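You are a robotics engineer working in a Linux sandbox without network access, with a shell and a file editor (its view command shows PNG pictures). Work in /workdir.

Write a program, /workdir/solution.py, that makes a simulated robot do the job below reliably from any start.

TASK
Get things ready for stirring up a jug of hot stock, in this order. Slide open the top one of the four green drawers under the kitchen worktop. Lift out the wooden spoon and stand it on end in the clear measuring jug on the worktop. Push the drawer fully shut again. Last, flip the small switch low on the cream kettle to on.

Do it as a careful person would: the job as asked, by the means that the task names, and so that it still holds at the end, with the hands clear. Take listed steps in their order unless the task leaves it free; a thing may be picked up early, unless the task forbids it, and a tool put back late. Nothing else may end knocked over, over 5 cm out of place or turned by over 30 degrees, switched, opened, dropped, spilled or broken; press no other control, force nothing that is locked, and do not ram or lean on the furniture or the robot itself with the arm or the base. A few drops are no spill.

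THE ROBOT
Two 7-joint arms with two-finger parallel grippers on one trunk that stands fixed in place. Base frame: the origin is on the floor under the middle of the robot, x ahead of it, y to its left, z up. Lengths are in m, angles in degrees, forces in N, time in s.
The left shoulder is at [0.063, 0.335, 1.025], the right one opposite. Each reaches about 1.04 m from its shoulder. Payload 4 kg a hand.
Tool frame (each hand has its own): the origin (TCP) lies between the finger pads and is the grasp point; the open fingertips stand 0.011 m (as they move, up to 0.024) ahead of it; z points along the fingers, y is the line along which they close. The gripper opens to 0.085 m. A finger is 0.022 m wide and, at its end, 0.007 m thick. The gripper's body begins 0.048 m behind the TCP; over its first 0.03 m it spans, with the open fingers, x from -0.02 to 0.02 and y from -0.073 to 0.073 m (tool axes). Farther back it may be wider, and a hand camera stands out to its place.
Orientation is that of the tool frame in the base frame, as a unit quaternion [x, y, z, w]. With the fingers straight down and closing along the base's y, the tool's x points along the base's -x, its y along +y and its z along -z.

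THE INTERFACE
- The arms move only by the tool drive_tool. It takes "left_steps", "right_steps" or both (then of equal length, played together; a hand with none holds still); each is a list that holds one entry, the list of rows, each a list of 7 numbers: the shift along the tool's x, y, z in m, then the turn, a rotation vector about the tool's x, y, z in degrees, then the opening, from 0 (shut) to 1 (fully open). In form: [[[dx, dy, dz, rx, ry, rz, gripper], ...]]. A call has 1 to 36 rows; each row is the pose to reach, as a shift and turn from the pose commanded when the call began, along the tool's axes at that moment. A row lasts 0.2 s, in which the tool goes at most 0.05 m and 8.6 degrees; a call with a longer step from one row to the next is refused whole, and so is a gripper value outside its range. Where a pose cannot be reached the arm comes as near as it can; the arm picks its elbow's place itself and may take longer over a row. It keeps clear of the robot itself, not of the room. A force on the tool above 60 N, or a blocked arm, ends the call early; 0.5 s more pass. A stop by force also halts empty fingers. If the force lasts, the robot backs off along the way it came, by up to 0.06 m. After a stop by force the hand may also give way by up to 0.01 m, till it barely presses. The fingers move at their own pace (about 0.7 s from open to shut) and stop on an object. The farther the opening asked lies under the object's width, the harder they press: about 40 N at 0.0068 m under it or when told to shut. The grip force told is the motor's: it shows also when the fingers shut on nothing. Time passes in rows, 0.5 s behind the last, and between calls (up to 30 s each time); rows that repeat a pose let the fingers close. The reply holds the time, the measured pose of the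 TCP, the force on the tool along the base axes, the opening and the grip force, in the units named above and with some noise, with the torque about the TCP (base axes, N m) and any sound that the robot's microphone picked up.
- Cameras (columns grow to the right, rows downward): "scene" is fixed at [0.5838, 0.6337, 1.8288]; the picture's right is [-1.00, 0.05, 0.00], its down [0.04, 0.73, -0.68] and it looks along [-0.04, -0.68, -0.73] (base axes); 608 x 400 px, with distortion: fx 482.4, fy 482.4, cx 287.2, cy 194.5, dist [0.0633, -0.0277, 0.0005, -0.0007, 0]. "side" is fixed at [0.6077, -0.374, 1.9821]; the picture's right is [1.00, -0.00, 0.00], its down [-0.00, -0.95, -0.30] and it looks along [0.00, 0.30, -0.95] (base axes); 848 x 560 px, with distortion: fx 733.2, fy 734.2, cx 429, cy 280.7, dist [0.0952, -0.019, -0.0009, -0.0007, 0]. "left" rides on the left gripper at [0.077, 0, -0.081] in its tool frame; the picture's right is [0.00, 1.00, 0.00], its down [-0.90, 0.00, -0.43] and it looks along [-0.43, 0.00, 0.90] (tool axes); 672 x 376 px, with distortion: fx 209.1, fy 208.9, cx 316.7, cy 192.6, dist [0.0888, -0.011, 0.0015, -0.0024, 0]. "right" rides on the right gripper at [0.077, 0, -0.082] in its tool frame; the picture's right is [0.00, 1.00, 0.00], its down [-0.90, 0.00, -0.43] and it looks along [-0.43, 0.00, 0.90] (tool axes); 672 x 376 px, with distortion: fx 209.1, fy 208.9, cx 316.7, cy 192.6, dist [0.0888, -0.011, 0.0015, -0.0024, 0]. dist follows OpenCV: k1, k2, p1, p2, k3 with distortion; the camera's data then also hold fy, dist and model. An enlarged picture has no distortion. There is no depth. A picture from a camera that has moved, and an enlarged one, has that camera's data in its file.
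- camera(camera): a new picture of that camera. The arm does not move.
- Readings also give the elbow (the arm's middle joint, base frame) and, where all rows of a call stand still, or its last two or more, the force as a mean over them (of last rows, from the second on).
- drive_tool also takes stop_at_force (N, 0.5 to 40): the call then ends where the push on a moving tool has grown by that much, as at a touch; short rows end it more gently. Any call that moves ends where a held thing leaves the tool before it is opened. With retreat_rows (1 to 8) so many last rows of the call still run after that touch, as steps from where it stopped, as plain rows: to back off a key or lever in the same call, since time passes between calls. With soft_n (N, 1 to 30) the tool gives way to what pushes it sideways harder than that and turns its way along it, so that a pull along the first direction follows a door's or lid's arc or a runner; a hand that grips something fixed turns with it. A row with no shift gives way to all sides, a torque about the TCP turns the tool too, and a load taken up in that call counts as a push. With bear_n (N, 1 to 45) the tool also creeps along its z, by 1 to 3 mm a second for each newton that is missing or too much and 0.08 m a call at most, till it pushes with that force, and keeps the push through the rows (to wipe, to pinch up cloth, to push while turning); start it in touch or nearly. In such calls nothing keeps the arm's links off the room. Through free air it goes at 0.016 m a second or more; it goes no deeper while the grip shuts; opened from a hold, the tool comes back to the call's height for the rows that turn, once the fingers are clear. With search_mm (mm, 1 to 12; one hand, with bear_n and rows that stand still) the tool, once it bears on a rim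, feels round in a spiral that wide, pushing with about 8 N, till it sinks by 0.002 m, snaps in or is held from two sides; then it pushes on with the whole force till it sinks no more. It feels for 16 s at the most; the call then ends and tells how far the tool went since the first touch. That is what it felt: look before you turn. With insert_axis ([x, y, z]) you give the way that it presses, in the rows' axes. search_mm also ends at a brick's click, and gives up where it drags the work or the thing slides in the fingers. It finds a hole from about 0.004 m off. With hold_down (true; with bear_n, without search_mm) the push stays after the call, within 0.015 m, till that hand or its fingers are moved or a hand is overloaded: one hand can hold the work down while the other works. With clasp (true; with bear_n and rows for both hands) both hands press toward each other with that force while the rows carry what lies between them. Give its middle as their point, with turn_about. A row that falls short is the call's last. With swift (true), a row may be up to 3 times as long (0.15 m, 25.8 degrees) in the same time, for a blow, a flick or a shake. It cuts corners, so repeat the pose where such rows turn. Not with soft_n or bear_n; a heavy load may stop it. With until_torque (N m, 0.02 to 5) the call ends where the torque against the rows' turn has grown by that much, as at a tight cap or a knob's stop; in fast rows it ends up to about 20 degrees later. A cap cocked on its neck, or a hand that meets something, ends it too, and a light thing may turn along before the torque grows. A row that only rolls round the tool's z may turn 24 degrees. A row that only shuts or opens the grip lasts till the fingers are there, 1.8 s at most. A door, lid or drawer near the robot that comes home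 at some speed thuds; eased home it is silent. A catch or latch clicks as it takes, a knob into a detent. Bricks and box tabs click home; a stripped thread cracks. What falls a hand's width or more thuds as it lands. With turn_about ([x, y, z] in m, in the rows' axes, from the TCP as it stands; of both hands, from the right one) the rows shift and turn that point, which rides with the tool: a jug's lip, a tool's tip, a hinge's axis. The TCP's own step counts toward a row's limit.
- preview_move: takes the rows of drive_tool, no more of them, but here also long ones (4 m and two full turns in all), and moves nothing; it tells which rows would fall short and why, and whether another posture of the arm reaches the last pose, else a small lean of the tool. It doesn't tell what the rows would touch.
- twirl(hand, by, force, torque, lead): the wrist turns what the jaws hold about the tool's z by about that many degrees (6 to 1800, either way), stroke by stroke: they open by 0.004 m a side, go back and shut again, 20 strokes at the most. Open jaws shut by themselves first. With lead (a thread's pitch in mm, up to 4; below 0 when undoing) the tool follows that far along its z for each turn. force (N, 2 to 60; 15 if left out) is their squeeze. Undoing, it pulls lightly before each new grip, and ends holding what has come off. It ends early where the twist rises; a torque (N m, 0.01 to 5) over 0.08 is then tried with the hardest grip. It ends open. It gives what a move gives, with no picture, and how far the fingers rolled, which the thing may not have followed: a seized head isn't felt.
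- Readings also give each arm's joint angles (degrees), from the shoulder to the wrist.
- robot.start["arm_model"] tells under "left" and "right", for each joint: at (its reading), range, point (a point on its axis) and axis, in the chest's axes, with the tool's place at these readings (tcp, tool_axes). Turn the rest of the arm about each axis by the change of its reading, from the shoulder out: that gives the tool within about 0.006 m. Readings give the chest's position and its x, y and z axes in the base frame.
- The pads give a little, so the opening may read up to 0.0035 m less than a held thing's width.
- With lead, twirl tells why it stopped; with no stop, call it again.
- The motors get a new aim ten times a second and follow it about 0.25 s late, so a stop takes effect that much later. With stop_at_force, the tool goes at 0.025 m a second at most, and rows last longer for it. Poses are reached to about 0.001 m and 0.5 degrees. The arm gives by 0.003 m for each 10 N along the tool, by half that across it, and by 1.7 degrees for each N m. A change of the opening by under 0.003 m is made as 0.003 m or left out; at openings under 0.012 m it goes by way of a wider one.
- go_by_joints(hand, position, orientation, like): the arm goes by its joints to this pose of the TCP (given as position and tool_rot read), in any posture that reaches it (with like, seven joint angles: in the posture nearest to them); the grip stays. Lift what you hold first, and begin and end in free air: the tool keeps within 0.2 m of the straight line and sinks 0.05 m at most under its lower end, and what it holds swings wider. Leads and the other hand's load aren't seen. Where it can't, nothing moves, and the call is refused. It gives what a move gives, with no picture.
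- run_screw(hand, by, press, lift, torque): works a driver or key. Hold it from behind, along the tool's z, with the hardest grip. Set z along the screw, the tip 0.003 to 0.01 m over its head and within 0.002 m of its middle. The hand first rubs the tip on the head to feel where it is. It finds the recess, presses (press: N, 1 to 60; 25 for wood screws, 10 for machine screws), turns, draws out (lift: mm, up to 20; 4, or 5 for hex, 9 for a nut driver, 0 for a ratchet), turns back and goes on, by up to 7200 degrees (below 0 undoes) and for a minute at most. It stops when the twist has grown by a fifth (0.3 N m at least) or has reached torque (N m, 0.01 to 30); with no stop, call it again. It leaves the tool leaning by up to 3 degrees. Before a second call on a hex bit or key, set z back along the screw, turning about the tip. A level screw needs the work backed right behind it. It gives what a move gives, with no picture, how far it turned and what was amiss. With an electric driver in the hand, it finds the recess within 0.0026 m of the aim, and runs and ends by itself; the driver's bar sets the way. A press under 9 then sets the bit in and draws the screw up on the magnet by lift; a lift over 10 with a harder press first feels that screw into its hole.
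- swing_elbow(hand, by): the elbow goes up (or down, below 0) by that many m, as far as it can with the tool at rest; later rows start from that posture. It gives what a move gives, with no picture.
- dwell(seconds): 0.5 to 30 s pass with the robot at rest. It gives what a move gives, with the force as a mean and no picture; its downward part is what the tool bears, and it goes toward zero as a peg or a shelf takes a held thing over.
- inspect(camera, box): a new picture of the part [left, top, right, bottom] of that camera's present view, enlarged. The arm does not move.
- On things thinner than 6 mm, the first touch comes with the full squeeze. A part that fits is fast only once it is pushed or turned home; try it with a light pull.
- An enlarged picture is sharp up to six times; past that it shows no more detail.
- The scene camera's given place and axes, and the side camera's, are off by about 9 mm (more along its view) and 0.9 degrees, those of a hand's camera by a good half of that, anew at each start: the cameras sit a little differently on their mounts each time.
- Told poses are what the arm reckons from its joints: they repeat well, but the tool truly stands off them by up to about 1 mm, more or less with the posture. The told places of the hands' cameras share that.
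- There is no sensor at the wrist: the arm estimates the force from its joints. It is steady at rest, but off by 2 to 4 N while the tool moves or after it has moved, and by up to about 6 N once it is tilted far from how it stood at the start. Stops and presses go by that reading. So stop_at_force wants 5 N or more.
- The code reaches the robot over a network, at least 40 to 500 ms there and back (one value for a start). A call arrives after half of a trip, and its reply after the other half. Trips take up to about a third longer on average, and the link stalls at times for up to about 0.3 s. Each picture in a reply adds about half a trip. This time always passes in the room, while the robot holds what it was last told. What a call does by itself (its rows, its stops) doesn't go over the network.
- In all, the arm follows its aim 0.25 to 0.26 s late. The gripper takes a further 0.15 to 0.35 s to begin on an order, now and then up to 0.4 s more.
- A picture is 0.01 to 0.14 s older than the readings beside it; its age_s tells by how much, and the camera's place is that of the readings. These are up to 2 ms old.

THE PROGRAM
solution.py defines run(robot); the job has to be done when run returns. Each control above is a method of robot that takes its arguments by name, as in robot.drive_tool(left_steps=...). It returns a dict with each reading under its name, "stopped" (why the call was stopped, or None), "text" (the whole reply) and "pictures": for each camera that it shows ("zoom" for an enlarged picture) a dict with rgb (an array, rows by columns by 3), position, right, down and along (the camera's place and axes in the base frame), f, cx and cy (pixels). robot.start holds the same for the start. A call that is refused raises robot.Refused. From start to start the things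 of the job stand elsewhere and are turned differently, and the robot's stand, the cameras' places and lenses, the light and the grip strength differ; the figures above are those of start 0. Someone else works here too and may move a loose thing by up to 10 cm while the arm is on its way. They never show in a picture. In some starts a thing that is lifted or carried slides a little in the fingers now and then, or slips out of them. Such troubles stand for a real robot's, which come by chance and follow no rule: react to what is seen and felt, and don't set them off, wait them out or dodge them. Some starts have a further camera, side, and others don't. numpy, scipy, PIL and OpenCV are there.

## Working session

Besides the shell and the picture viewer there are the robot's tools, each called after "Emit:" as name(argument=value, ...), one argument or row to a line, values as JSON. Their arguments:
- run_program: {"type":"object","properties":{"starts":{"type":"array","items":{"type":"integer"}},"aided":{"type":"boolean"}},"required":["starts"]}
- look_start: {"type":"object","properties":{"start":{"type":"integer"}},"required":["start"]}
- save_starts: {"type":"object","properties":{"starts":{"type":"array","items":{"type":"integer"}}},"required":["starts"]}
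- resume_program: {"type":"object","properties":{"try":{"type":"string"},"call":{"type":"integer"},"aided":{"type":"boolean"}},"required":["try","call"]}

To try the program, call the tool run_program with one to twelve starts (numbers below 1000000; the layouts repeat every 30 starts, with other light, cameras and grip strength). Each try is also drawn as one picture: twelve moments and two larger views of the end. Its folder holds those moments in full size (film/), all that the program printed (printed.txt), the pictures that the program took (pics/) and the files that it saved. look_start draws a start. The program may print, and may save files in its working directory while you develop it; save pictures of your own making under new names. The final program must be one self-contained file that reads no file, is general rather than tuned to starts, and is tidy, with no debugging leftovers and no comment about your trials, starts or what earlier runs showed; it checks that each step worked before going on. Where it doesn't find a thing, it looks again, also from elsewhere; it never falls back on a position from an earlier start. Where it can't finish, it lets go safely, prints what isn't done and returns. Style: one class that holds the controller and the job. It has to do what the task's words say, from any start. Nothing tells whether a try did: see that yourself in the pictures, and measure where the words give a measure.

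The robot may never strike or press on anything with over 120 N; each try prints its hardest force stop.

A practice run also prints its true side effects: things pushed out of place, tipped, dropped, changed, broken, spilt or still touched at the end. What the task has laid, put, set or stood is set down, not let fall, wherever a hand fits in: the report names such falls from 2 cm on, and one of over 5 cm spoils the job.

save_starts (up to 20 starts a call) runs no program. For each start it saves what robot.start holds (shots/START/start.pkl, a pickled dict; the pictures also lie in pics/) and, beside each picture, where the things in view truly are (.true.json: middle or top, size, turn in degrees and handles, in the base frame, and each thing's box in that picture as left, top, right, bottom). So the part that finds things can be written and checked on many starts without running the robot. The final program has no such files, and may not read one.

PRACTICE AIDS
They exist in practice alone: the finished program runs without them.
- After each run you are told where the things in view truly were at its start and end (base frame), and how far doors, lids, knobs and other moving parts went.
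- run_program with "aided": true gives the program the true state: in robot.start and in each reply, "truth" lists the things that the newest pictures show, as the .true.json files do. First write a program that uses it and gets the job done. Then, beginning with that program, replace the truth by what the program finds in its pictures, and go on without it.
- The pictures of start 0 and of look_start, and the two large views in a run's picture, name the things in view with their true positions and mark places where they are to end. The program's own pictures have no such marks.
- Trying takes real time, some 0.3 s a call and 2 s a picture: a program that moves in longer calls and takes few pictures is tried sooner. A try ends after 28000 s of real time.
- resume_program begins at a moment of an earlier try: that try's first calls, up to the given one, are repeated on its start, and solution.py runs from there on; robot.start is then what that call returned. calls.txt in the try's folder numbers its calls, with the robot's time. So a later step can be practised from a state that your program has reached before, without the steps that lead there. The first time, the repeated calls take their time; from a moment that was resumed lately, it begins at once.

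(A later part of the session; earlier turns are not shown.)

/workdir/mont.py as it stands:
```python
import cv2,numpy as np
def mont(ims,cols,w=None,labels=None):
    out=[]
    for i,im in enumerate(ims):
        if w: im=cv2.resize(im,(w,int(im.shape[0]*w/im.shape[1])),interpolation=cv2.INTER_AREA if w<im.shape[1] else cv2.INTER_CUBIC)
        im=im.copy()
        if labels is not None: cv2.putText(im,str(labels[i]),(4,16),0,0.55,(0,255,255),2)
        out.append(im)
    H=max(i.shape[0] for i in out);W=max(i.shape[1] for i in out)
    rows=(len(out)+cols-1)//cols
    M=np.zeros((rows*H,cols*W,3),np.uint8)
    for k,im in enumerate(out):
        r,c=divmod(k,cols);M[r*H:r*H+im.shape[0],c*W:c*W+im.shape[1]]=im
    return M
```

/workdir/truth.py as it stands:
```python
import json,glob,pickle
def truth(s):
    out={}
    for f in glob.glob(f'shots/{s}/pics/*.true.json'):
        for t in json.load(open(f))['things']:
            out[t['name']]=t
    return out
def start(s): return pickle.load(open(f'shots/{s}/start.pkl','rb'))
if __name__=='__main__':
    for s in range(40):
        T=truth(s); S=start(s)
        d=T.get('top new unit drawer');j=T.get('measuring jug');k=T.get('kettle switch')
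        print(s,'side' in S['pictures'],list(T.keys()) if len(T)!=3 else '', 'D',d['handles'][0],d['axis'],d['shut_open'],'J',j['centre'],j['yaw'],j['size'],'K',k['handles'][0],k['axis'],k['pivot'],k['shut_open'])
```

View /workdir/v/a.png

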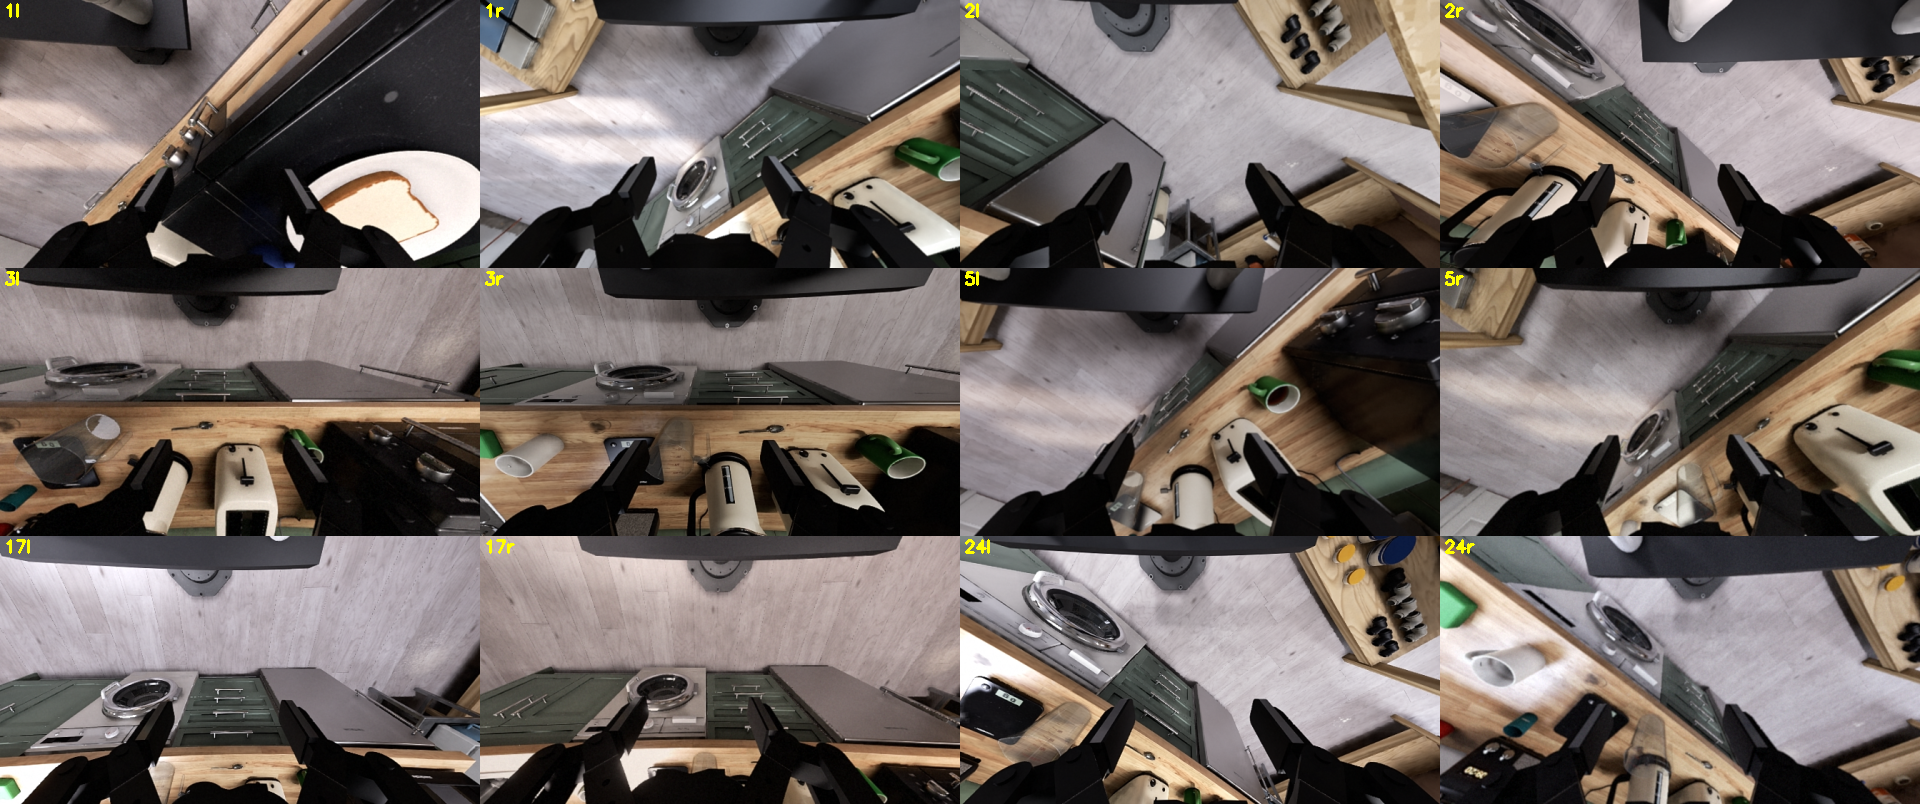

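```bash
cd /workdir; cat > lib.py <<'E'
import numpy as np, cv2, pickle, json
from scipy.spatial.transform import Rotation as Rot
def unit(v): v=np.asarray(v,float); return v/np.linalg.norm(v)
def frame(z,x):
    z=unit(z); x=np.asarray(x,float); x=unit(x-z*(x@z)); return np.column_stack([x,np.cross(z,x),z])
CAM=np.array([0.077,0,-0.081]); CAM_ALONG=unit([-0.43,0,0.90]); CAM_DOWN=unit([-0.9,0,-0.43])
class B:
    def __init__(s,robot):
        s.r=robot; s.last=dict(robot.start); s.grip={'left':1.,'right':1.}; s.n=0; s.truth={}
        s.note(robot.start)
        for h in s.grip:
            if s.last[h+'_grip_width']<0.08: s.grip[h]=0. if s.last[h+'_grip_force']>5 else s.last[h+'_grip_width']/0.085
    def note(s,rep):
        s.last.update({k:v for k,v in rep.items() if k!='pictures'})
        for t in rep.get('truth',[]) or []: s.truth[t['name']]=t
        return rep
    def pose(s,h): return np.array(s.last[h+'_position']),Rot.from_quat(s.last[h+'_tool_rot']).as_matrix()
    def rows(s,h,p,R,g,step=0.04,ang=7.5):
        p0,R0=s.pose(h)
        d=R0.T@(np.asarray(p)-p0); w=Rot.from_matrix(R0.T@R).as_rotvec(degrees=True)
        n=max(1,int(np.ceil(max(np.linalg.norm(d)/step,np.linalg.norm(w)/ang))))
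        return [[*map(float,d*k/n),*map(float,w*k/n),g] for k in range(1,n+1)]
    def move(s,h,p,R=None,g=None,step=0.04,ang=7.5,**kw):
        if R is None: R=s.pose(h)[1]
        if g is not None: s.grip[h]=g
        while True:
            rows=s.rows(h,p,R,s.grip[h],step,ang)
            rep=s.note(s.r.drive_tool(**{h+'_steps':[rows[:36]]},**kw))
            if len(rows)<=36 or rep['stopped']: break
        q,Q=s.pose(h)
        print(f"move {h} t={rep['t']} to {np.round(p,3)} err {np.linalg.norm(q-p)*1000:.1f}mm {np.degrees(Rot.from_matrix(Q.T@R).magnitude()):.1f}deg stop={rep['stopped']} F={rep[h+'_contact_force']} w={rep[h+'_grip_width']} q={rep[h+'_joint angles']} pics={list(rep.get('pictures',{}))}")
        return rep
    def setgrip(s,h,g):
        s.grip[h]=g
        rep=s.note(s.r.drive_tool(**{h+'_steps':[[[0,0,0,0,0,0,g]]*2]}))
        print('grip',h,g,rep[h+'_grip_width'],rep[h+'_grip_force'],rep[h+'_contact_force'])
        return rep
    def snap(s,cam,name,box=None):
        rep=s.note(s.r.camera(camera=cam) if box is None else s.r.inspect(camera=cam,box=box))
        pic=list(rep['pictures'].values())[0]
        pickle.dump({'pic':pic,'truth':rep.get('truth'),'read':{k:v for k,v in s.last.items() if k not in('text','truth','arm_model')}},open(f'{name}.pkl','wb'))
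        cv2.imwrite(f'{name}.png',pic['rgb'][...,::-1])
        return pic
def cam_pose(c,target,up):
    a=unit(np.asarray(target)-c); up=np.asarray(up,float); d=-unit(up-a*(up@a)); r=np.cross(d,a)
    R=np.column_stack([r,d,a])@np.column_stack([[0,1,0],CAM_DOWN,CAM_ALONG]).T
    return np.asarray(c)-R@CAM,R
E
cat > e1.py <<'E'
def run(robot):
    b=B(robot)
    H=np.array(b.truth['top new unit drawer']['handles'][0]); X=-unit(b.truth['top new unit drawer']['axis']); Z=np.array([0,0,1.]); Y=np.cross(Z,X)
    O=H*[1,1,0]; K=lambda x,y,z:O+x*X+y*Y+z*Z
    h='left'
    p,R=cam_pose(K(-0.33,0,1.15),K(0,0,0.75),-X-Z)
    rep=b.move(h,p,R); print(rep['text'])
    b.snap(h,'d1'); b.snap(h,'d1z',[230,120,410,240])
    th=np.radians(25); R=frame(X*np.cos(th)-Z*np.sin(th),Y)
    b.move(h,H-0.12*R[:,2],R,g=0.5)
    b.snap(h,'d2')
    b.move(h,H,R,stop_at_force=10)
    b.snap(h,'d3'); b.snap('scene','d3s')
    b.setgrip(h,0)
    for k in range(1,5):
        rep=b.move(h,H-0.08*k*X,R,step=0.015)
        print(rep['text'])
    b.snap('side','d4s'); b.snap('side','d4z',[280,60,560,380])
    b.setgrip(h,0.5)
    b.move(h,b.pose(h)[0]-0.03*R[:,2])
    b.move(h,b.pose(h)[0]+0.2*Z)
    p,R=cam_pose(K(-0.2,0,1.15),K(-0.13,0,0.75),-X)
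    b.move(h,p,R,g=1)
    b.snap(h,'d5'); b.snap(h,'d5z',[160,60,480,300]); b.snap('scene','d5s')
    print(b.truth)
E
cat lib.py e1.py > solution.py
```

```text
(no output)
```

Emit:
run_program(
  starts=[0],
  aided=true,
)

```text
start 0: the program ran to its end; ended at 40 s after 22 calls; force stops 0; side effects: none; picture: runs/003_start0/film.png
truly, at the start (base frame, m): top new unit drawer middle [0.975, 0.095, 0.778], slid to 0.0 (shut 0.0, open 0.475); measuring jug middle [0.797, -0.18, 0.982], turned 90.0 degrees; kettle switch middle [0.91, -0.118, 0.948], turned to 0.0 degrees (shut 0.0, open 14.0)
truly, at the end (base frame, m): top new unit drawer middle [0.655, 0.095, 0.778], slid to 0.3201 (shut 0.0, open 0.475); wooden spoon middle [0.639, 0.132, 0.767], turned 119.0 degrees; measuring jug middle [0.797, -0.18, 0.982], turned 90.0 degrees; kettle switch middle [0.91, -0.118, 0.948], turned to 0.0 degrees (shut 0.0, open 14.0); teaspoon middle [0.798, 0.07, 0.917], turned 100.0 degrees; toaster browning dial middle [0.859, 0.2, 0.948], turned to 100.0 degrees (shut 0.0, open 250.0); toaster cancel button middle [0.863, 0.26, 0.948], slid to -0.0 (shut 0.0, open 0.002); toaster lever middle [0.969, 0.23, 1.036], slid to -0.0 (shut 0.0, open 0.076); mug middle [0.828, 0.4, 0.957], turned -150.0 degrees; kettle lid middle [0.984, -0.036, 1.125], turned to -0.0 degrees (shut 0.0, open 82.0); kettle middle [0.993, -0.062, 1.024], turned -70.0 degrees; kettle base middle [0.982, -0.033, 0.921], turned -70.0 degrees; toaster middle [1.0, 0.23, 1.005], turned -90.0 degrees
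truly, parts that move: top new unit drawer slides from 0 (shut) to 475 (open) mm: 0 at the start, 0 to 320.1 on the way, 320.1 at the end; kettle switch turns from 0 (shut) to 14 (open) degrees: 0 at the start, 0 to 0 on the way, 0 at the end; toaster browning dial turns from 0 (shut) to 250 (open) degrees: 100 at the start, 100 to 100 on the way, 100 at the end; toaster cancel button slides from 0 (shut) to 2 (open) mm: -0 at the start, -0 to -0 on the way, -0 at the end; second new unit drawer slides from 0 (shut) to 475 (open) mm: 0 at the start, 0 to 0 on the way, 0 at the end; toaster lever slides from 0 (shut) to 76 (open) mm: -0 at the start, -0 to -0 on the way, -0 at the end; third new unit drawer slides from 0 (shut) to 475 (open) mm: 0 at the start, 0 to 0 on the way, 0 at the end; washing machine soap drawer slides from 0 (shut) to 200 (open) mm: 0 at the start, 0 to 0 on the way, 0 at the end
size': [0.14, 0.029, 0.014], 'yaw': 100.0, 'tilt': 0, 'foot_top_z': [0.91, 0.924], 'handles': [[0.801, 0.051, 0.917]]}, 'toaster browning dial': {'name': 'toaster browning dial', 'centre': [0.859, 0.2, 0.948], 'handles': [[0.859, 0.2, 0.948]], 'moves': 'turns', 'axis': [1.0, 0.0, 0.0], 'pivot': [0.865, 0.2, 0.948], 'now': 100.0, 'shut_open': [0.0, 250.0]}, 'toaster cancel button': {'name': 'toaster cancel button', 'centre': [0.863, 0.26, 0.948], 'handles': [[0.861, 0.26, 0.948]], 'moves': 'slides', 'axis': [1.0, 0.0, 0.0], 'now': -0.0, 'shut_open': [0.0, 0.002]}, 'kettle base': {'name': 'kettle base', 'centre': [0.982, -0.033, 0.921], 'size': [0.179, 0.179, 0.023], 'yaw': -70.0, 'tilt': 0, 'foot_top_z': [0.91, 0.933]}, 'mug': {'name': 'mug', 'centre': [0.828, 0.4, 0.957], 'size': [0.116, 0.078, 0.095], 'yaw': -150.0, 'tilt': 0, 'foot_top_z': [0.91, 1.005], 'handles': [[0.781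, 0.374, 0.965]]}, 'second new unit drawer': {'name': 'second new unit drawer', 'centre': [0.975, 0.095, 0.635], 'handles': [[0.73, 0.095, 0.652]], 'moves': 'slides', 'axis': [-1.0, 0.0, 0.0], 'now': 0.0, 'shut_open': [0.0, 0.475]}, 'toaster lever': {'name': 'toaster lever', 'centre': [0.969, 0.23, 1.036], 'handles': [[0.85, 0.23, 1.073]], 'moves': 'slides', 'axis': [0.0, 0.0, -1.0], 'now': -0.0, 'shut_open': [0.0, 0.076]}, 'kettle': {'name': 'kettle', 'centre': [0.993, -0.062, 1.024], 'size': [0.219, 0.156, 0.196], 'yaw': -70.0, 'tilt': 0, 'foot_top_z': [0.926, 1.122], 'handles': [[1.025, -0.15, 1.039]]}, 'toaster': {'name': 'toaster', 'centre': [1.0, 0.23, 1.005], 'size': [0.17, 0.27, 0.19], 'yaw': -90.0, 'tilt': 0, 'foot_top_z': [0.91, 1.1]}, 'third new unit drawer': {'name': 'third new unit drawer', 'centre': [0.975, 0.095, 0.491], 'handles': [[0.73, 0.095, 0.509]], 'moves': 'slides', 'axis': [-1.0, 0.0, 0.0], 'now': 0.0, 'shut_open': [0.0, 0.475]}, 'washing machine soap drawer': {'name': 'washing machine soap drawer', 'centre': [0.835, -0.306, 0.75], 'handles': [[0.73, -0.302, 0.731]], 'moves': 'slides', 'axis': [-1.0, 0.0, 0.0], 'now': 0.0, 'shut_open': [0.0, 0.2]}, 'kettle lid': {'name': 'kettle lid', 'centre': [0.984, -0.036, 1.125], 'handles': [[0.977, -0.021, 1.148]], 'moves': 'turns', 'axis': [0.94, 0.34, 0.0], 'pivot': [1.003, -0.091, 1.125], 'now': -0.0, 'shut_open': [0.0, 82.0]}, 'wooden spoon': {'name': 'wooden spoon', 'centre': [0.639, 0.132, 0.767], 'size': [0.299, 0.048, 0.016], 'yaw': 119.0, 'tilt': 0, 'foot_top_z': [0.759, 0.775], 'handles': [[0.667, 0.08, 0.766]]}}
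```

```bash
cd /workdir; ls . runs runs/003_start0 runs/003_start0/pics; cut -c1-260 runs/003_start0/printed.txt | head -120; cat runs/003_start0/calls.txt | cut -c1-200
```

```text
.:
e1.py
lib.py
mont.py
pics
runs
shots
solution.py
start0
truth.py
v

runs:
003_start0

runs/003_start0:
calls.txt
d1.pkl
d1.png
d1z.pkl
d1z.png
d2.pkl
d2.png
d3.pkl
d3.png
d3s.pkl
d3s.png
d4s.pkl
d4s.png
d4z.pkl
d4z.png
d5.pkl
d5.png
d5s.pkl
d5s.png
d5z.pkl
d5z.png
film
film.png
pics
printed.txt
solution.py

runs/003_start0/pics:
000_left.json
000_left.png
000_right.json
000_right.png
000_scene.json
000_scene.png
000_side.json
000_side.png
002_left.json
002_left.png
003_zoom.json
003_zoom.png
006_left.json
006_left.png
009_left.json
009_left.png
010_scene.json
010_scene.png
017_side.json
017_side.png
018_zoom.json
018_zoom.png
025_left.json
025_left.png
026_zoom.json
026_zoom.png
027_scene.json
027_scene.png
move left t=1.9 to [0.494 0.095 1.09 ] err 0.6mm 0.2deg stop=None F=[-0.9, -1.5, -1.5] w=0.0851 q=[28.3, 16.6, -6.4, 80.4, 10.1, 71.9, 143.5] pics=[]
t: 1.9
left_position: [0.4945, 0.0955, 1.0899]
left_tool_rot: [0.0, 0.993, 0.001, 0.12]
left_contact_force: [-0.9, -1.5, -1.5]
left_ft_torque: [0.2, -0.26, 0.0]
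left_grip_width: 0.0851
left_grip_force: 0.1
left_joint angles: [28.3, 16.6, -6.4, 80.4, 10.1, 71.9, 143.5]
left_elbow: [0.1681, 0.2781, 1.428]
right_position: [0.335, -0.1706, 1.2464]
right_tool_rot: [-0.001, 1.0, 0.0, 0.001]
right_contact_force: [-1.9, 1.2, 1.5]
right_ft_torque: [-0.19, -0.38, 0.01]
right_grip_width: 0.0851
right_grip_force: 0.1
right_joint angles: [29.6, 3.2, -0.2, 66.1, 0.0, 110.6, 150.3]
right_elbow: [0.083, -0.3231, 1.445]
left joints allow a turn about the tool's z of: [30.0, -360.0]
chest position: [-0.0001, 0.0001, 1.0248]
chest axes: [[1.0, 0.0, 0.0001], [0.0, 1.0, 0.0], [-0.0001, 0.0, 1.0]]
move left t=6.6 to [0.621 0.095 0.847] err 1.7mm 0.1deg stop=None F=[-2.4, -0.4, 0.0] w=0.0424 q=[46.3, 51.3, 8.6, 121.8, 138.9, 55.2, 89.5] pics=[]
move left t=13.3 to [0.73  0.095 0.796] err 2.4mm 0.2deg stop=None F=[-3.1, -0.1, -1.5] w=0.0424 q=[38.1, 61.0, 10.6, 103.3, 144.8, 46.6, 91.5] pics=[]
grip left 0 0.0115 39.5 [-4.4, -0.7, -1.1]
move left t=17.8 to [0.65  0.095 0.796] err 1.9mm 0.2deg stop=None F=[1.9, 1.6, -0.2] w=0.0115 q=[43.1, 59.4, 8.4, 115.9, 142.3, 56.8, 86.9] pics=[]
t: 17.8
left_position: [0.6517, 0.0957, 0.7965]
left_tool_rot: [0.595, 0.597, 0.381, 0.381]
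left_contact_force: [1.9, 1.6, -0.2]
left_ft_torque: [0.2, -0.04, -0.03]
left_grip_width: 0.0115
left_grip_force: 40.4
left_joint angles: [43.1, 59.4, 8.4, 115.9, 142.3, 56.8, 86.9]
left_elbow: [0.329, 0.0861, 1.238]
right_position: [0.3352, -0.1705, 1.2462]
right_tool_rot: [-0.001, 1.0, 0.0, 0.0]
right_contact_force: [-1.5, 1.1, 2.5]
right_ft_torque: [-0.17, -0.25, 0.02]
right_grip_width: 0.0851
right_grip_force: 0.1
right_joint angles: [29.6, 3.2, -0.2, 66.1, 0.0, 110.6, 150.3]
right_elbow: [0.083, -0.3231, 1.445]
left joints allow a turn about the tool's z of: [150.0, -350.0]
chest position: [0.0001, 0.0001, 1.0248]
chest axes: [[1.0, 0.0, -0.0001], [0.0, 1.0, 0.0], [0.0001, 0.0, 1.0]]
move left t=19.8 to [0.57  0.095 0.796] err 1.2mm 0.3deg stop=None F=[-0.6, 2.1, -0.4] w=0.0115 q=[49.8, 59.4, 5.3, 127.0, 136.5, 66.2, 81.5] pics=[]
t: 19.8
left_position: [0.5692, 0.0958, 0.7965]
left_tool_rot: [0.595, 0.598, 0.381, 0.38]
left_contact_force: [-0.6, 2.1, -0.4]
left_ft_torque: [0.35, -0.08, 0.33]
left_grip_width: 0.0115
left_grip_force: 40.0
left_joint angles: [49.8, 59.4, 5.3, 127.0, 136.5, 66.2, 81.5]
left_elbow: [0.298, 0.057, 1.239]
right_position: [0.3352, -0.1705, 1.2462]
right_tool_rot: [-0.001, 1.0, 0.0, 0.0]
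right_contact_force: [-1.3, 1.4, 2.2]
right_ft_torque: [-0.18, -0.2, 0.03]
right_grip_width: 0.0851
right_grip_force: 0.1
right_joint angles: [29.6, 3.2, -0.2, 66.1, 0.0, 110.6, 150.3]
right_elbow: [0.083, -0.3231, 1.445]
left joints allow a turn about the tool's z of: [160.0, -320.0]
chest position: [-0.0, 0.0002, 1.0248]
chest axes: [[1.0, 0.0, 0.0], [0.0, 1.0, -0.0001], [0.0, 0.0001, 1.0]]
move left t=21.8 to [0.49  0.095 0.796] err 1.3mm 0.3deg stop=None F=[2.1, 3.4, 1.1] w=0.0115 q=[57.7, 60.8, 0.8, 135.5, 128.0, 73.6, 75.3] pics=[]
t: 21.8
left_position: [0.4911, 0.0956, 0.7964]
left_tool_rot: [0.597, 0.598, 0.378, 0.379]
left_contact_force: [2.1, 3.4, 1.1]
left_ft_torque: [0.1, 0.21, 0.04]
left_grip_width: 0.0115
left_grip_force: 39.7
left_joint angles: [57.7, 60.8, 0.8, 135.5, 128.0, 73.6, 75.3]
left_elbow: [0.2611, 0.0221, 1.23]
right_position: [0.3353, -0.1705, 1.2462]
right_tool_rot: [-0.001, 1.0, 0.0, 0.0]
right_contact_force: [-2.0, 0.6, 1.6]
right_ft_torque: [-0.06, -0.3, 0.0]
right_grip_width: 0.0851
right_grip_force: 0.1
right_joint angles: [29.6, 3.2, -0.2, 66.1, 0.0, 110.6, 150.3]
right_elbow: [0.083, -0.3231, 1.445]
left joints allow a turn about the tool's z of: [170.0, -280.0]
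chest position: [0.0001, 0.0002, 1.0248]
chest axes: [[1.0, 0.0, -0.0001], [0.0, 1.0, -0.0001], [0.0001, 0.0001, 1.0]]
move left t=23.7 to [0.41  0.095 0.796] err 1.0mm 0.2deg stop=None F=[-0.6, 5.3, 0.8] w=0.0115 q=[68.6, 63.8, -5.9, 141.0, 114.4, 78.9, 68.0] pics=[]
t: 23.7
left_position: [0.4094, 0.0958, 0.7961]
left_tool_rot: [0.597, 0.597, 0.38, 0.378]
left_contact_force: [-0.6, 5.3, 0.8]
left_ft_torque: [0.0, -0.17, 0.21]
left_grip_width: 0.0115
left_grip_force: 39.6
left_joint angles: [68.6, 63.8, -5.9, 141.0, 114.4, 78.9, 68.0]
left_elbow: [0.2019, -0.0191, 1.2107]
right_position: [0.3353, -0.1704, 1.2462]
right_tool_rot: [-0.001, 1.0, 0.0, 0.0]
right_contact_force: [-1.4, 1.1, 0.9]
right_ft_torque: [-0.11, -0.23, -0.02]
right_grip_width: 0.0851
right_grip_force: 0.0
right_joint angles: [29.6, 3.2, -0.2, 66.1, 0.0, 110.6, 150.3]
right_elbow: [0.083, -0.3231, 1.445]
left joints allow a turn about the tool's z of: [120.0, -260.0]
chest position: [0.0001, 0.0002, 1.0248]
chest axes: [[1.0, 0.0, -0.0001], [0.0, 1.0, -0.0002], [0.0001, 0.0002, 1.0]]
grip left 0.5 0.0432 0.1 [-3.2, -1.6, 0.8]
move left t=28.9 to [0.382 0.096 0.808] err 2.4mm 0.3deg stop=None F=[-1.0, -0.8, -1.9] w=0.0432 q=[72.8, 62.5, -8.9, 143.1, 109.1, 79.5, 66.9] pics=[]
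move left t=31.2 to [0.381 0.094 1.008] err 0.9mm 0.2deg stop=None F=[-3.2, -0.4, 0.0] w=0.0432 q=[47.8, 21.3, -40.3, 140.1, 89.1, 77.8, 114.9] pics=[]
move left t=38.2 to [0.582 0.095 1.051] err 1.0mm 0.9deg stop=None F=[-0.7, -1.6, -0.8] w=0.0851 q=[21.1, 53.8, -0.1, 21.8, -5.9, 117.9, 156.5] pics=[]
{'top new unit drawer': {'name': 'top new unit drawer', 'centre': [0.655, 0.095, 0.778], 'handles': [[0.41, 0.095, 0.796]], 'moves': 'slides', 'axis': [-1.0, 0.0, 0.0], 'now': 0.3201, 'shut_open': [0.0, 0.475]}, 'measuring jug': {'name': 'measuring jug', 'cent
1 1.9 s drive_tool
2 2.2 s camera
3 2.6 s inspect
4 6.6 s drive_tool
5 6.9 s camera
6 13.3 s drive_tool
7 13.5 s camera
8 14.0 s camera
9 15.9 s drive_tool
10 17.8 s drive_tool
11 19.8 s drive_tool
12 21.8 s drive_tool
13 23.7 s drive_tool
14 24.0 s camera
15 24.4 s inspect
16 28.0 s drive_tool
17 28.9 s drive_tool
18 31.2 s drive_tool
19 38.2 s drive_tool
20 38.5 s camera
21 38.9 s inspect
22 39.3 s camera
```

View /workdir/runs/003_start0/film.png

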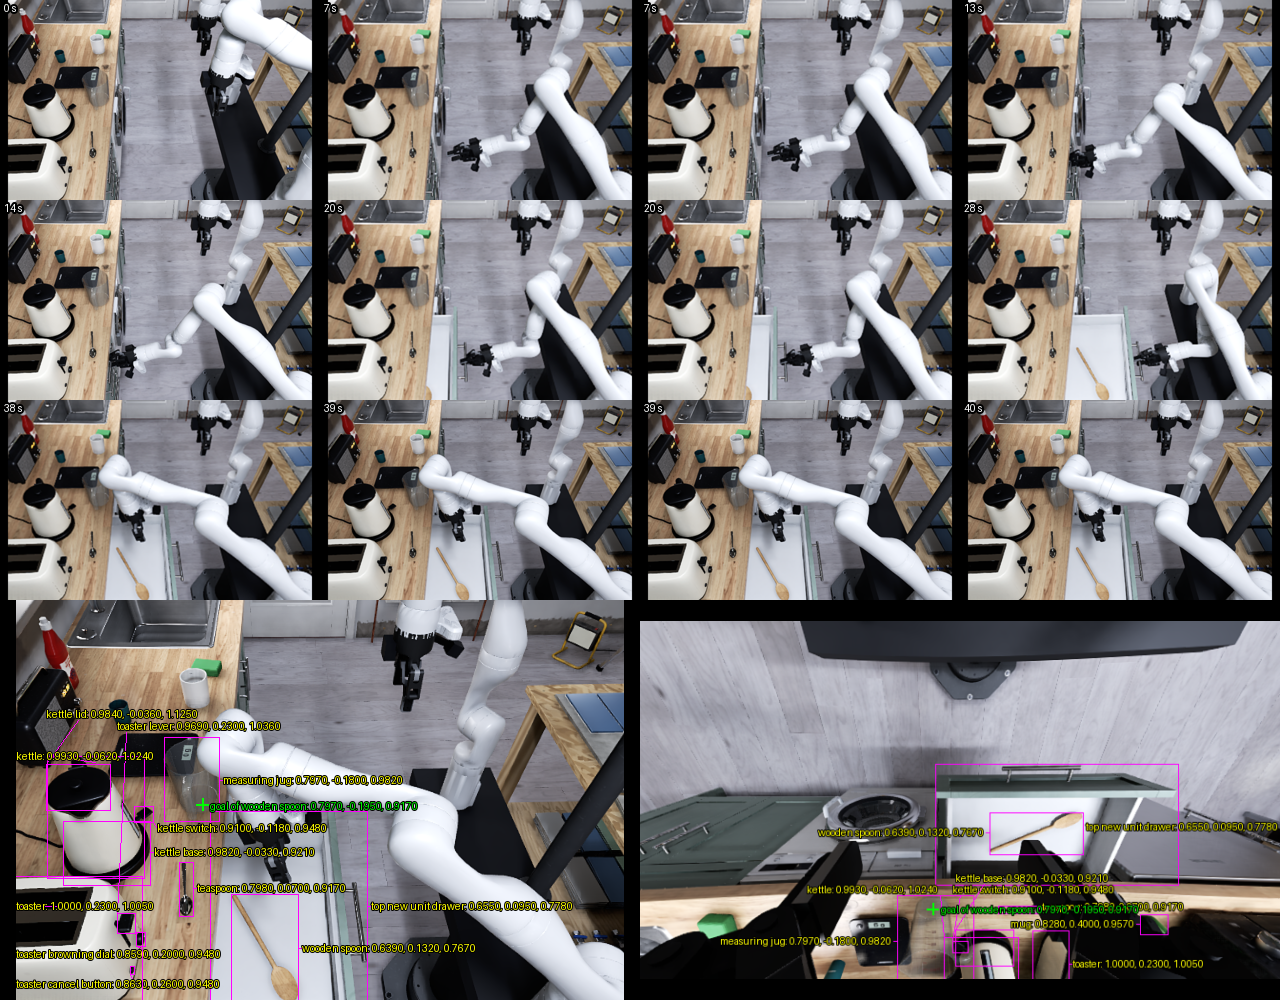

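```bash
cd /workdir; python3 -c "
from mont import *
L=['d1','d1z','d2','d3','d4z','d5z']
ims=[cv2.imread(f'runs/003_start0/{n}.png') for n in L]; print([i.shape for i in ims])
cv2.imwrite('v/a.png',mont(ims,3,w=600,labels=L))
import pickle
print({k:v for k,v in pickle.load(open('runs/003_start0/d1z.pkl','rb'))['pic'].items() if k!='rgb'})
"
```

```text
[(376, 672, 3), (378, 672, 3), (376, 672, 3), (376, 672, 3), (565, 848, 3), (378, 672, 3)]
{'position': array([0.3989, 0.0939, 1.1494]), 'right': array([-0.0013,  1.    ,  0.0014]), 'down': array([7.716e-01, 1.000e-04, 6.361e-01]), 'along': array([ 0.6361,  0.0019, -0.7716]), 'f': 662.4, 'cx': 325.1, 'cy': 228.0, 'age_s': 0.039}
```

View /workdir/v/a.png

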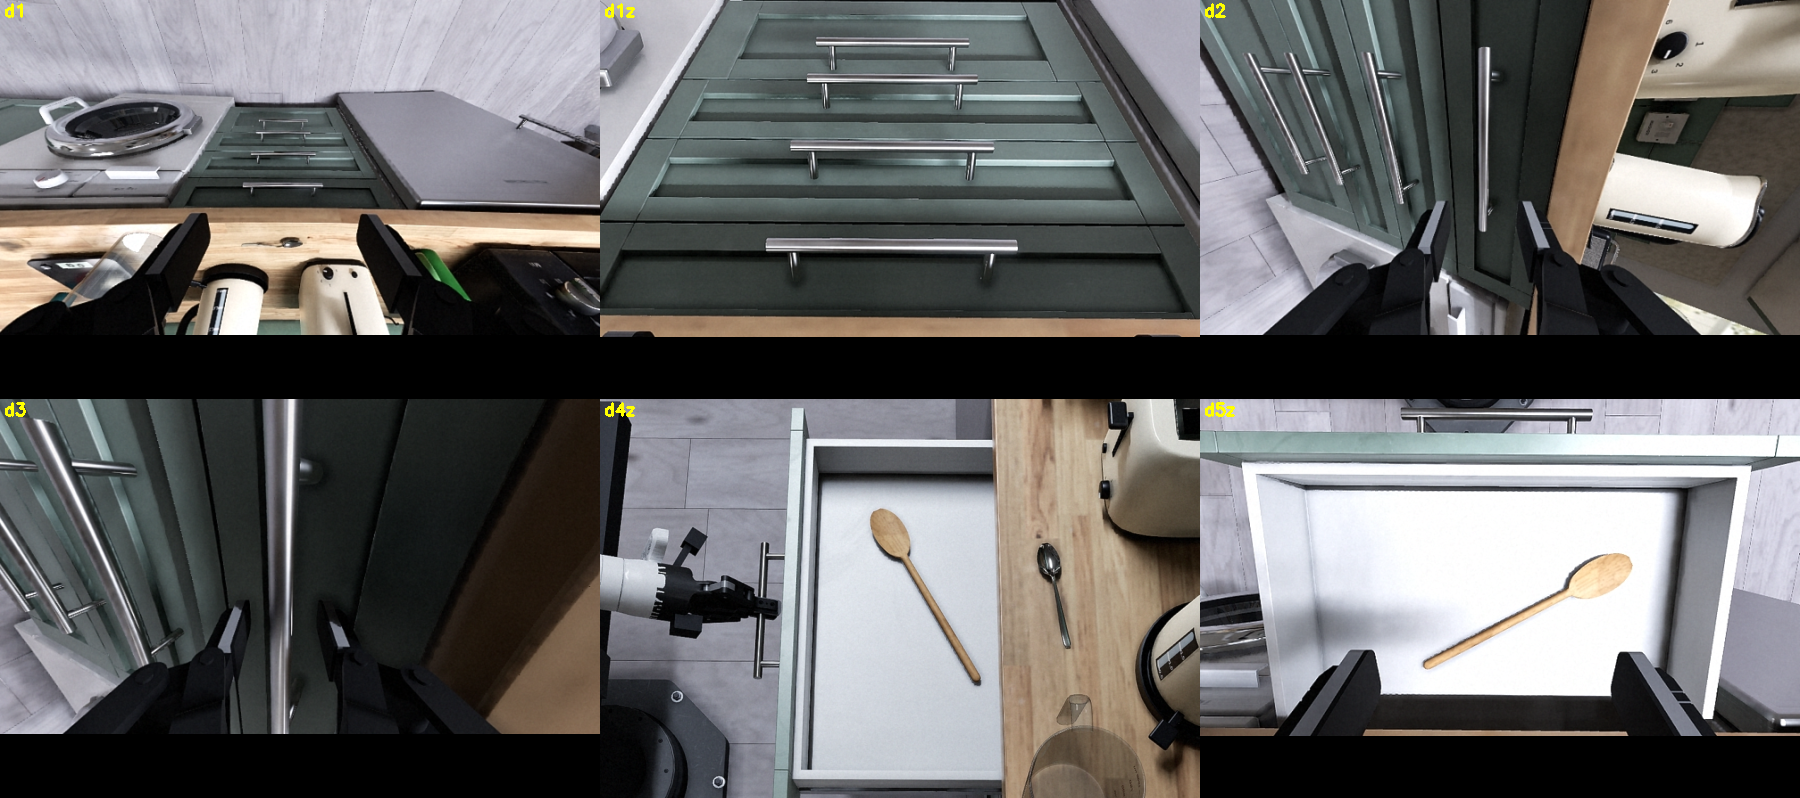

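```bash
cd /workdir; cat > geo.py <<'E'
import numpy as np, cv2, pickle
from truth import *
def KM(p): return np.array([[p['f'],0,p['cx']],[0,p.get('fy',p['f']),p['cy']],[0,0,1.]])
def RM(p): return np.array([p['right'],p['down'],p['along']])
def ray(p,uv):
    n=cv2.undistortPoints(np.array(uv,float).reshape(-1,1,2),KM(p),np.array(p.get('dist',np.zeros(5)),float)).reshape(-1,2)
    d=np.column_stack([n,np.ones(len(n))])@RM(p); return d/np.linalg.norm(d,axis=1,keepdims=True)
def onz(p,uv,z):
    d=ray(p,uv); return p['position']+d*((z-p['position'][2])/d[:,2])[:,None]
def proj(p,P):
    c=(np.array(P,float).reshape(-1,3)-p['position'])@RM(p).T
    return cv2.projectPoints(c,np.zeros(3),np.zeros(3),KM(p),np.array(p.get('dist',np.zeros(5)),float))[0].reshape(-1,2)
def kframe(s):
    d=truth(s)['top new unit drawer']; X=-np.array(d['axis']);X/=np.linalg.norm(X); R=np.column_stack([X,np.cross([0,0,1],X),[0,0,1]])
    return np.array(d['handles'][0])*[1,1,0],R
def drawbox(im,p,lo,hi,O=np.zeros(3),R=np.eye(3),col=(0,255,255),sc=1):
    C=np.array([[x,y,z] for x in (lo[0],hi[0]) for y in (lo[1],hi[1]) for z in (lo[2],hi[2])])
    for i in range(8):
        for b in (1,2,4):
            if not i&b:
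                P=np.linspace(C[i],C[i|b],30)@R.T+O
                c=(P-p['position'])@RM(p).T
                P=P[(c[:,2]>0.05)&(np.hypot(c[:,0],c[:,1])<2*c[:,2])]
                if len(P)>1: cv2.polylines(im,[np.int32((proj(p,P)+.5)*sc-.5)],False,col,1)
E
python3 - <<'E'
from geo import *
from mont import mont
ims=[]
for s,c in [(5,'scene'),(24,'scene'),(9,'scene'),(2,'scene'),(1,'side'),(5,'side'),(29,'scene'),(17,'scene'),(16,'scene')]:
    p=start(s)['pictures'][c]; im=p['rgb'][...,::-1].copy(); O,R=kframe(s)
    drawbox(im,p,[-0.10,-0.45,0.70],[0.16,0.45,0.74])
    drawbox(im,p,[0.005,-1,0.87],[0.62,1,0.91],O,R,(0,0,255))
    drawbox(im,p,[0.30,-0.6,1.40],[0.62,1,2.1],O,R,(255,0,255))
    drawbox(im,p,[0.03,0.41,0.91],[0.42,0.9,1.18],O,R,(255,255,0))
    drawbox(im,p,[-0.02,-0.02,0.74],[0.02,0.02,1.6],col=(0,255,0))
    ims.append(im)
cv2.imwrite('v/a.png',mont(ims,3,w=640))
E
```

```text
(no output)
```

View /workdir/v/a.png

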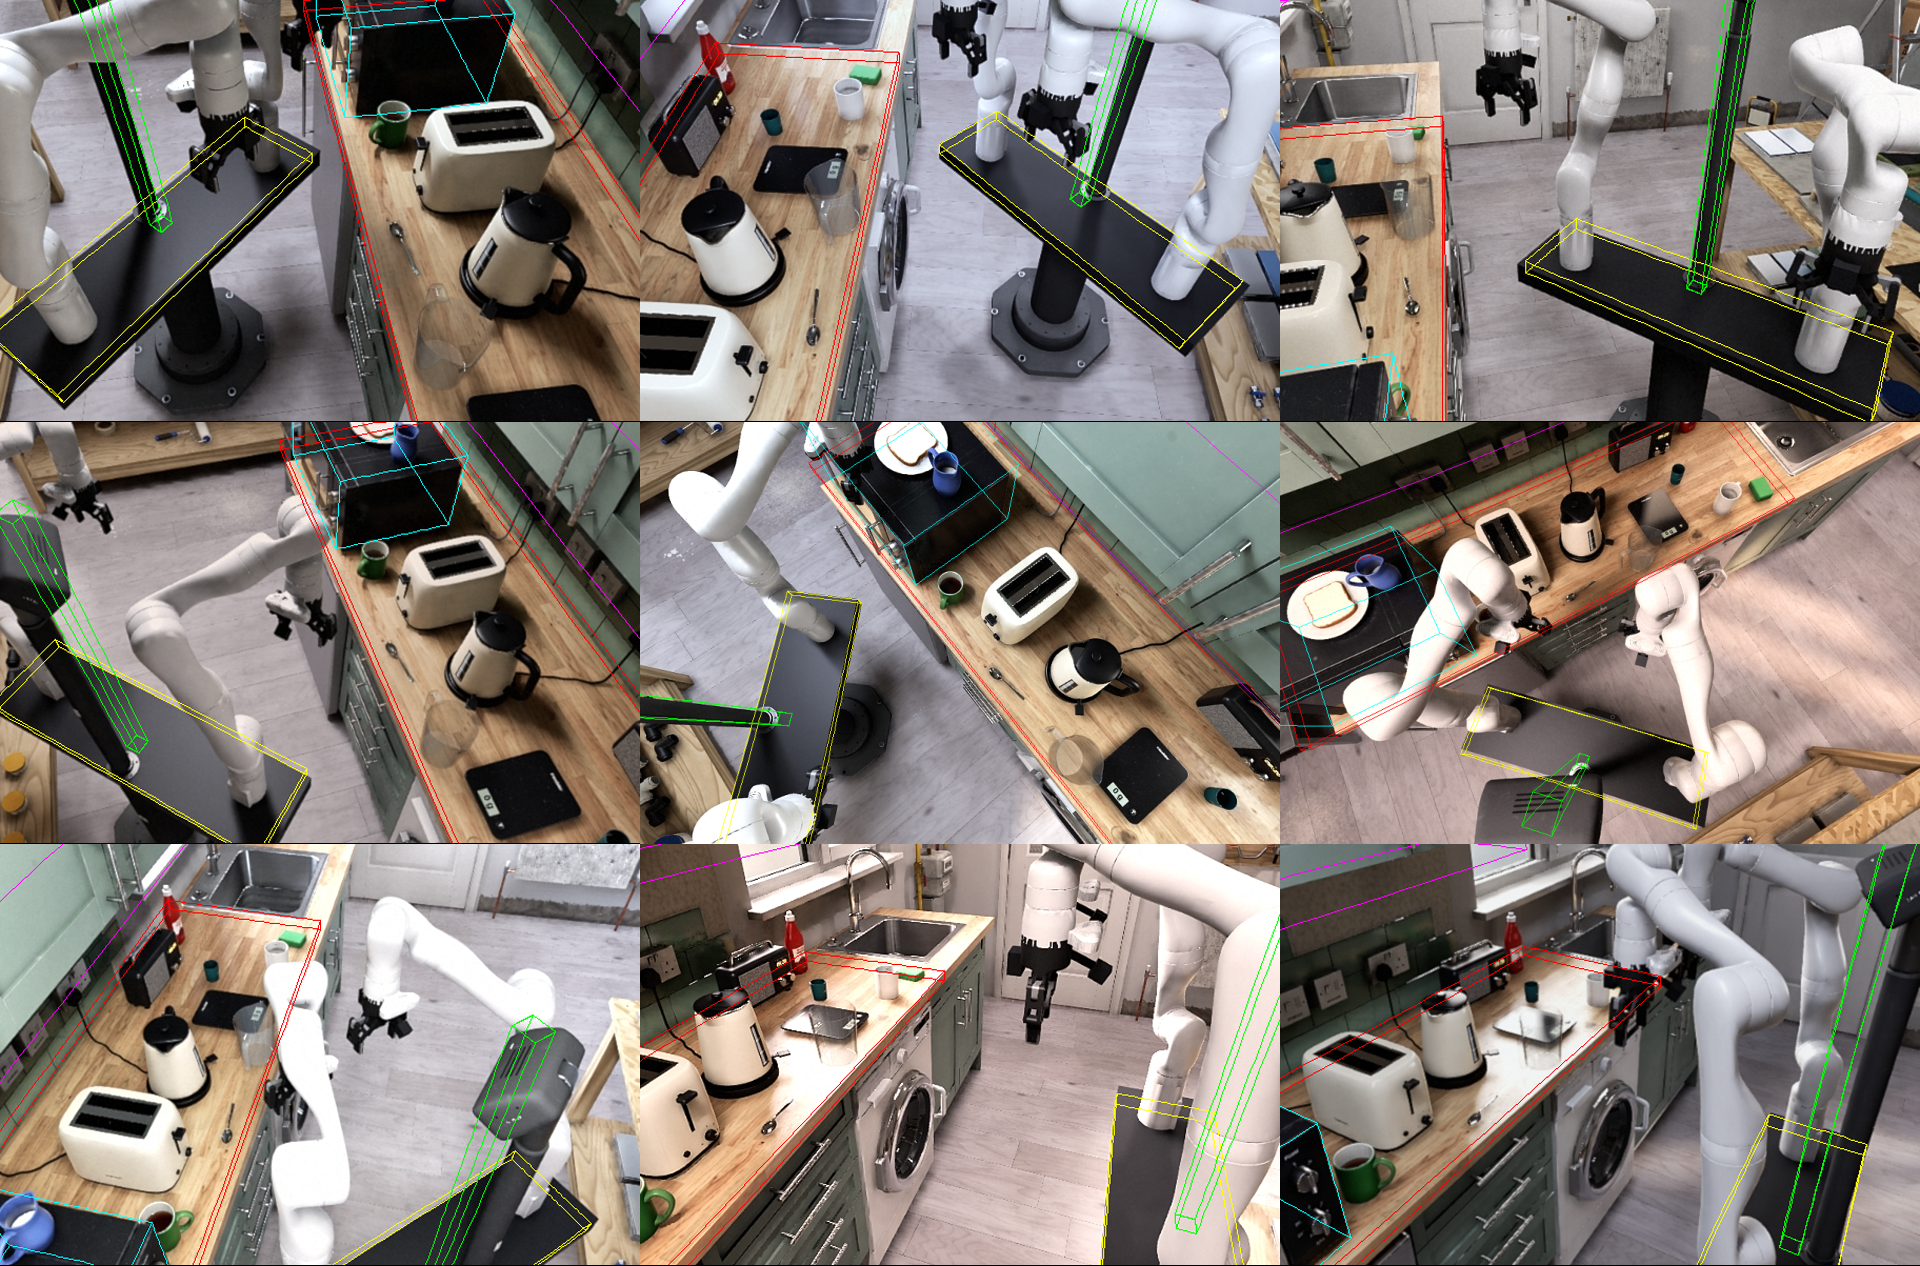

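```bash
cd /workdir; python3 - <<'E'
from geo import *
from mont import mont
ims=[]
for s,c in [(0,'left'),(3,'right'),(1,'left'),(2,'right'),(5,'left'),(17,'right')]:
    p=start(s)['pictures'][c]; im=cv2.resize(p['rgb'][...,::-1].copy(),None,fx=1.4,fy=1.4); O,R=kframe(s)
    im=np.uint8(255*(im/255.)**0.6)
    drawbox(im,p,[-0.10,-0.46,0.69],[0.17,0.46,0.74],sc=1.4)
    drawbox(im,p,[0.01,-1,0.87],[0.62,1,0.91],O,R,(0,0,255),sc=1.4)
    ims.append(im[:400])
cv2.imwrite('v/a.png',mont(ims,2))
E
```

```text
(no output)
```

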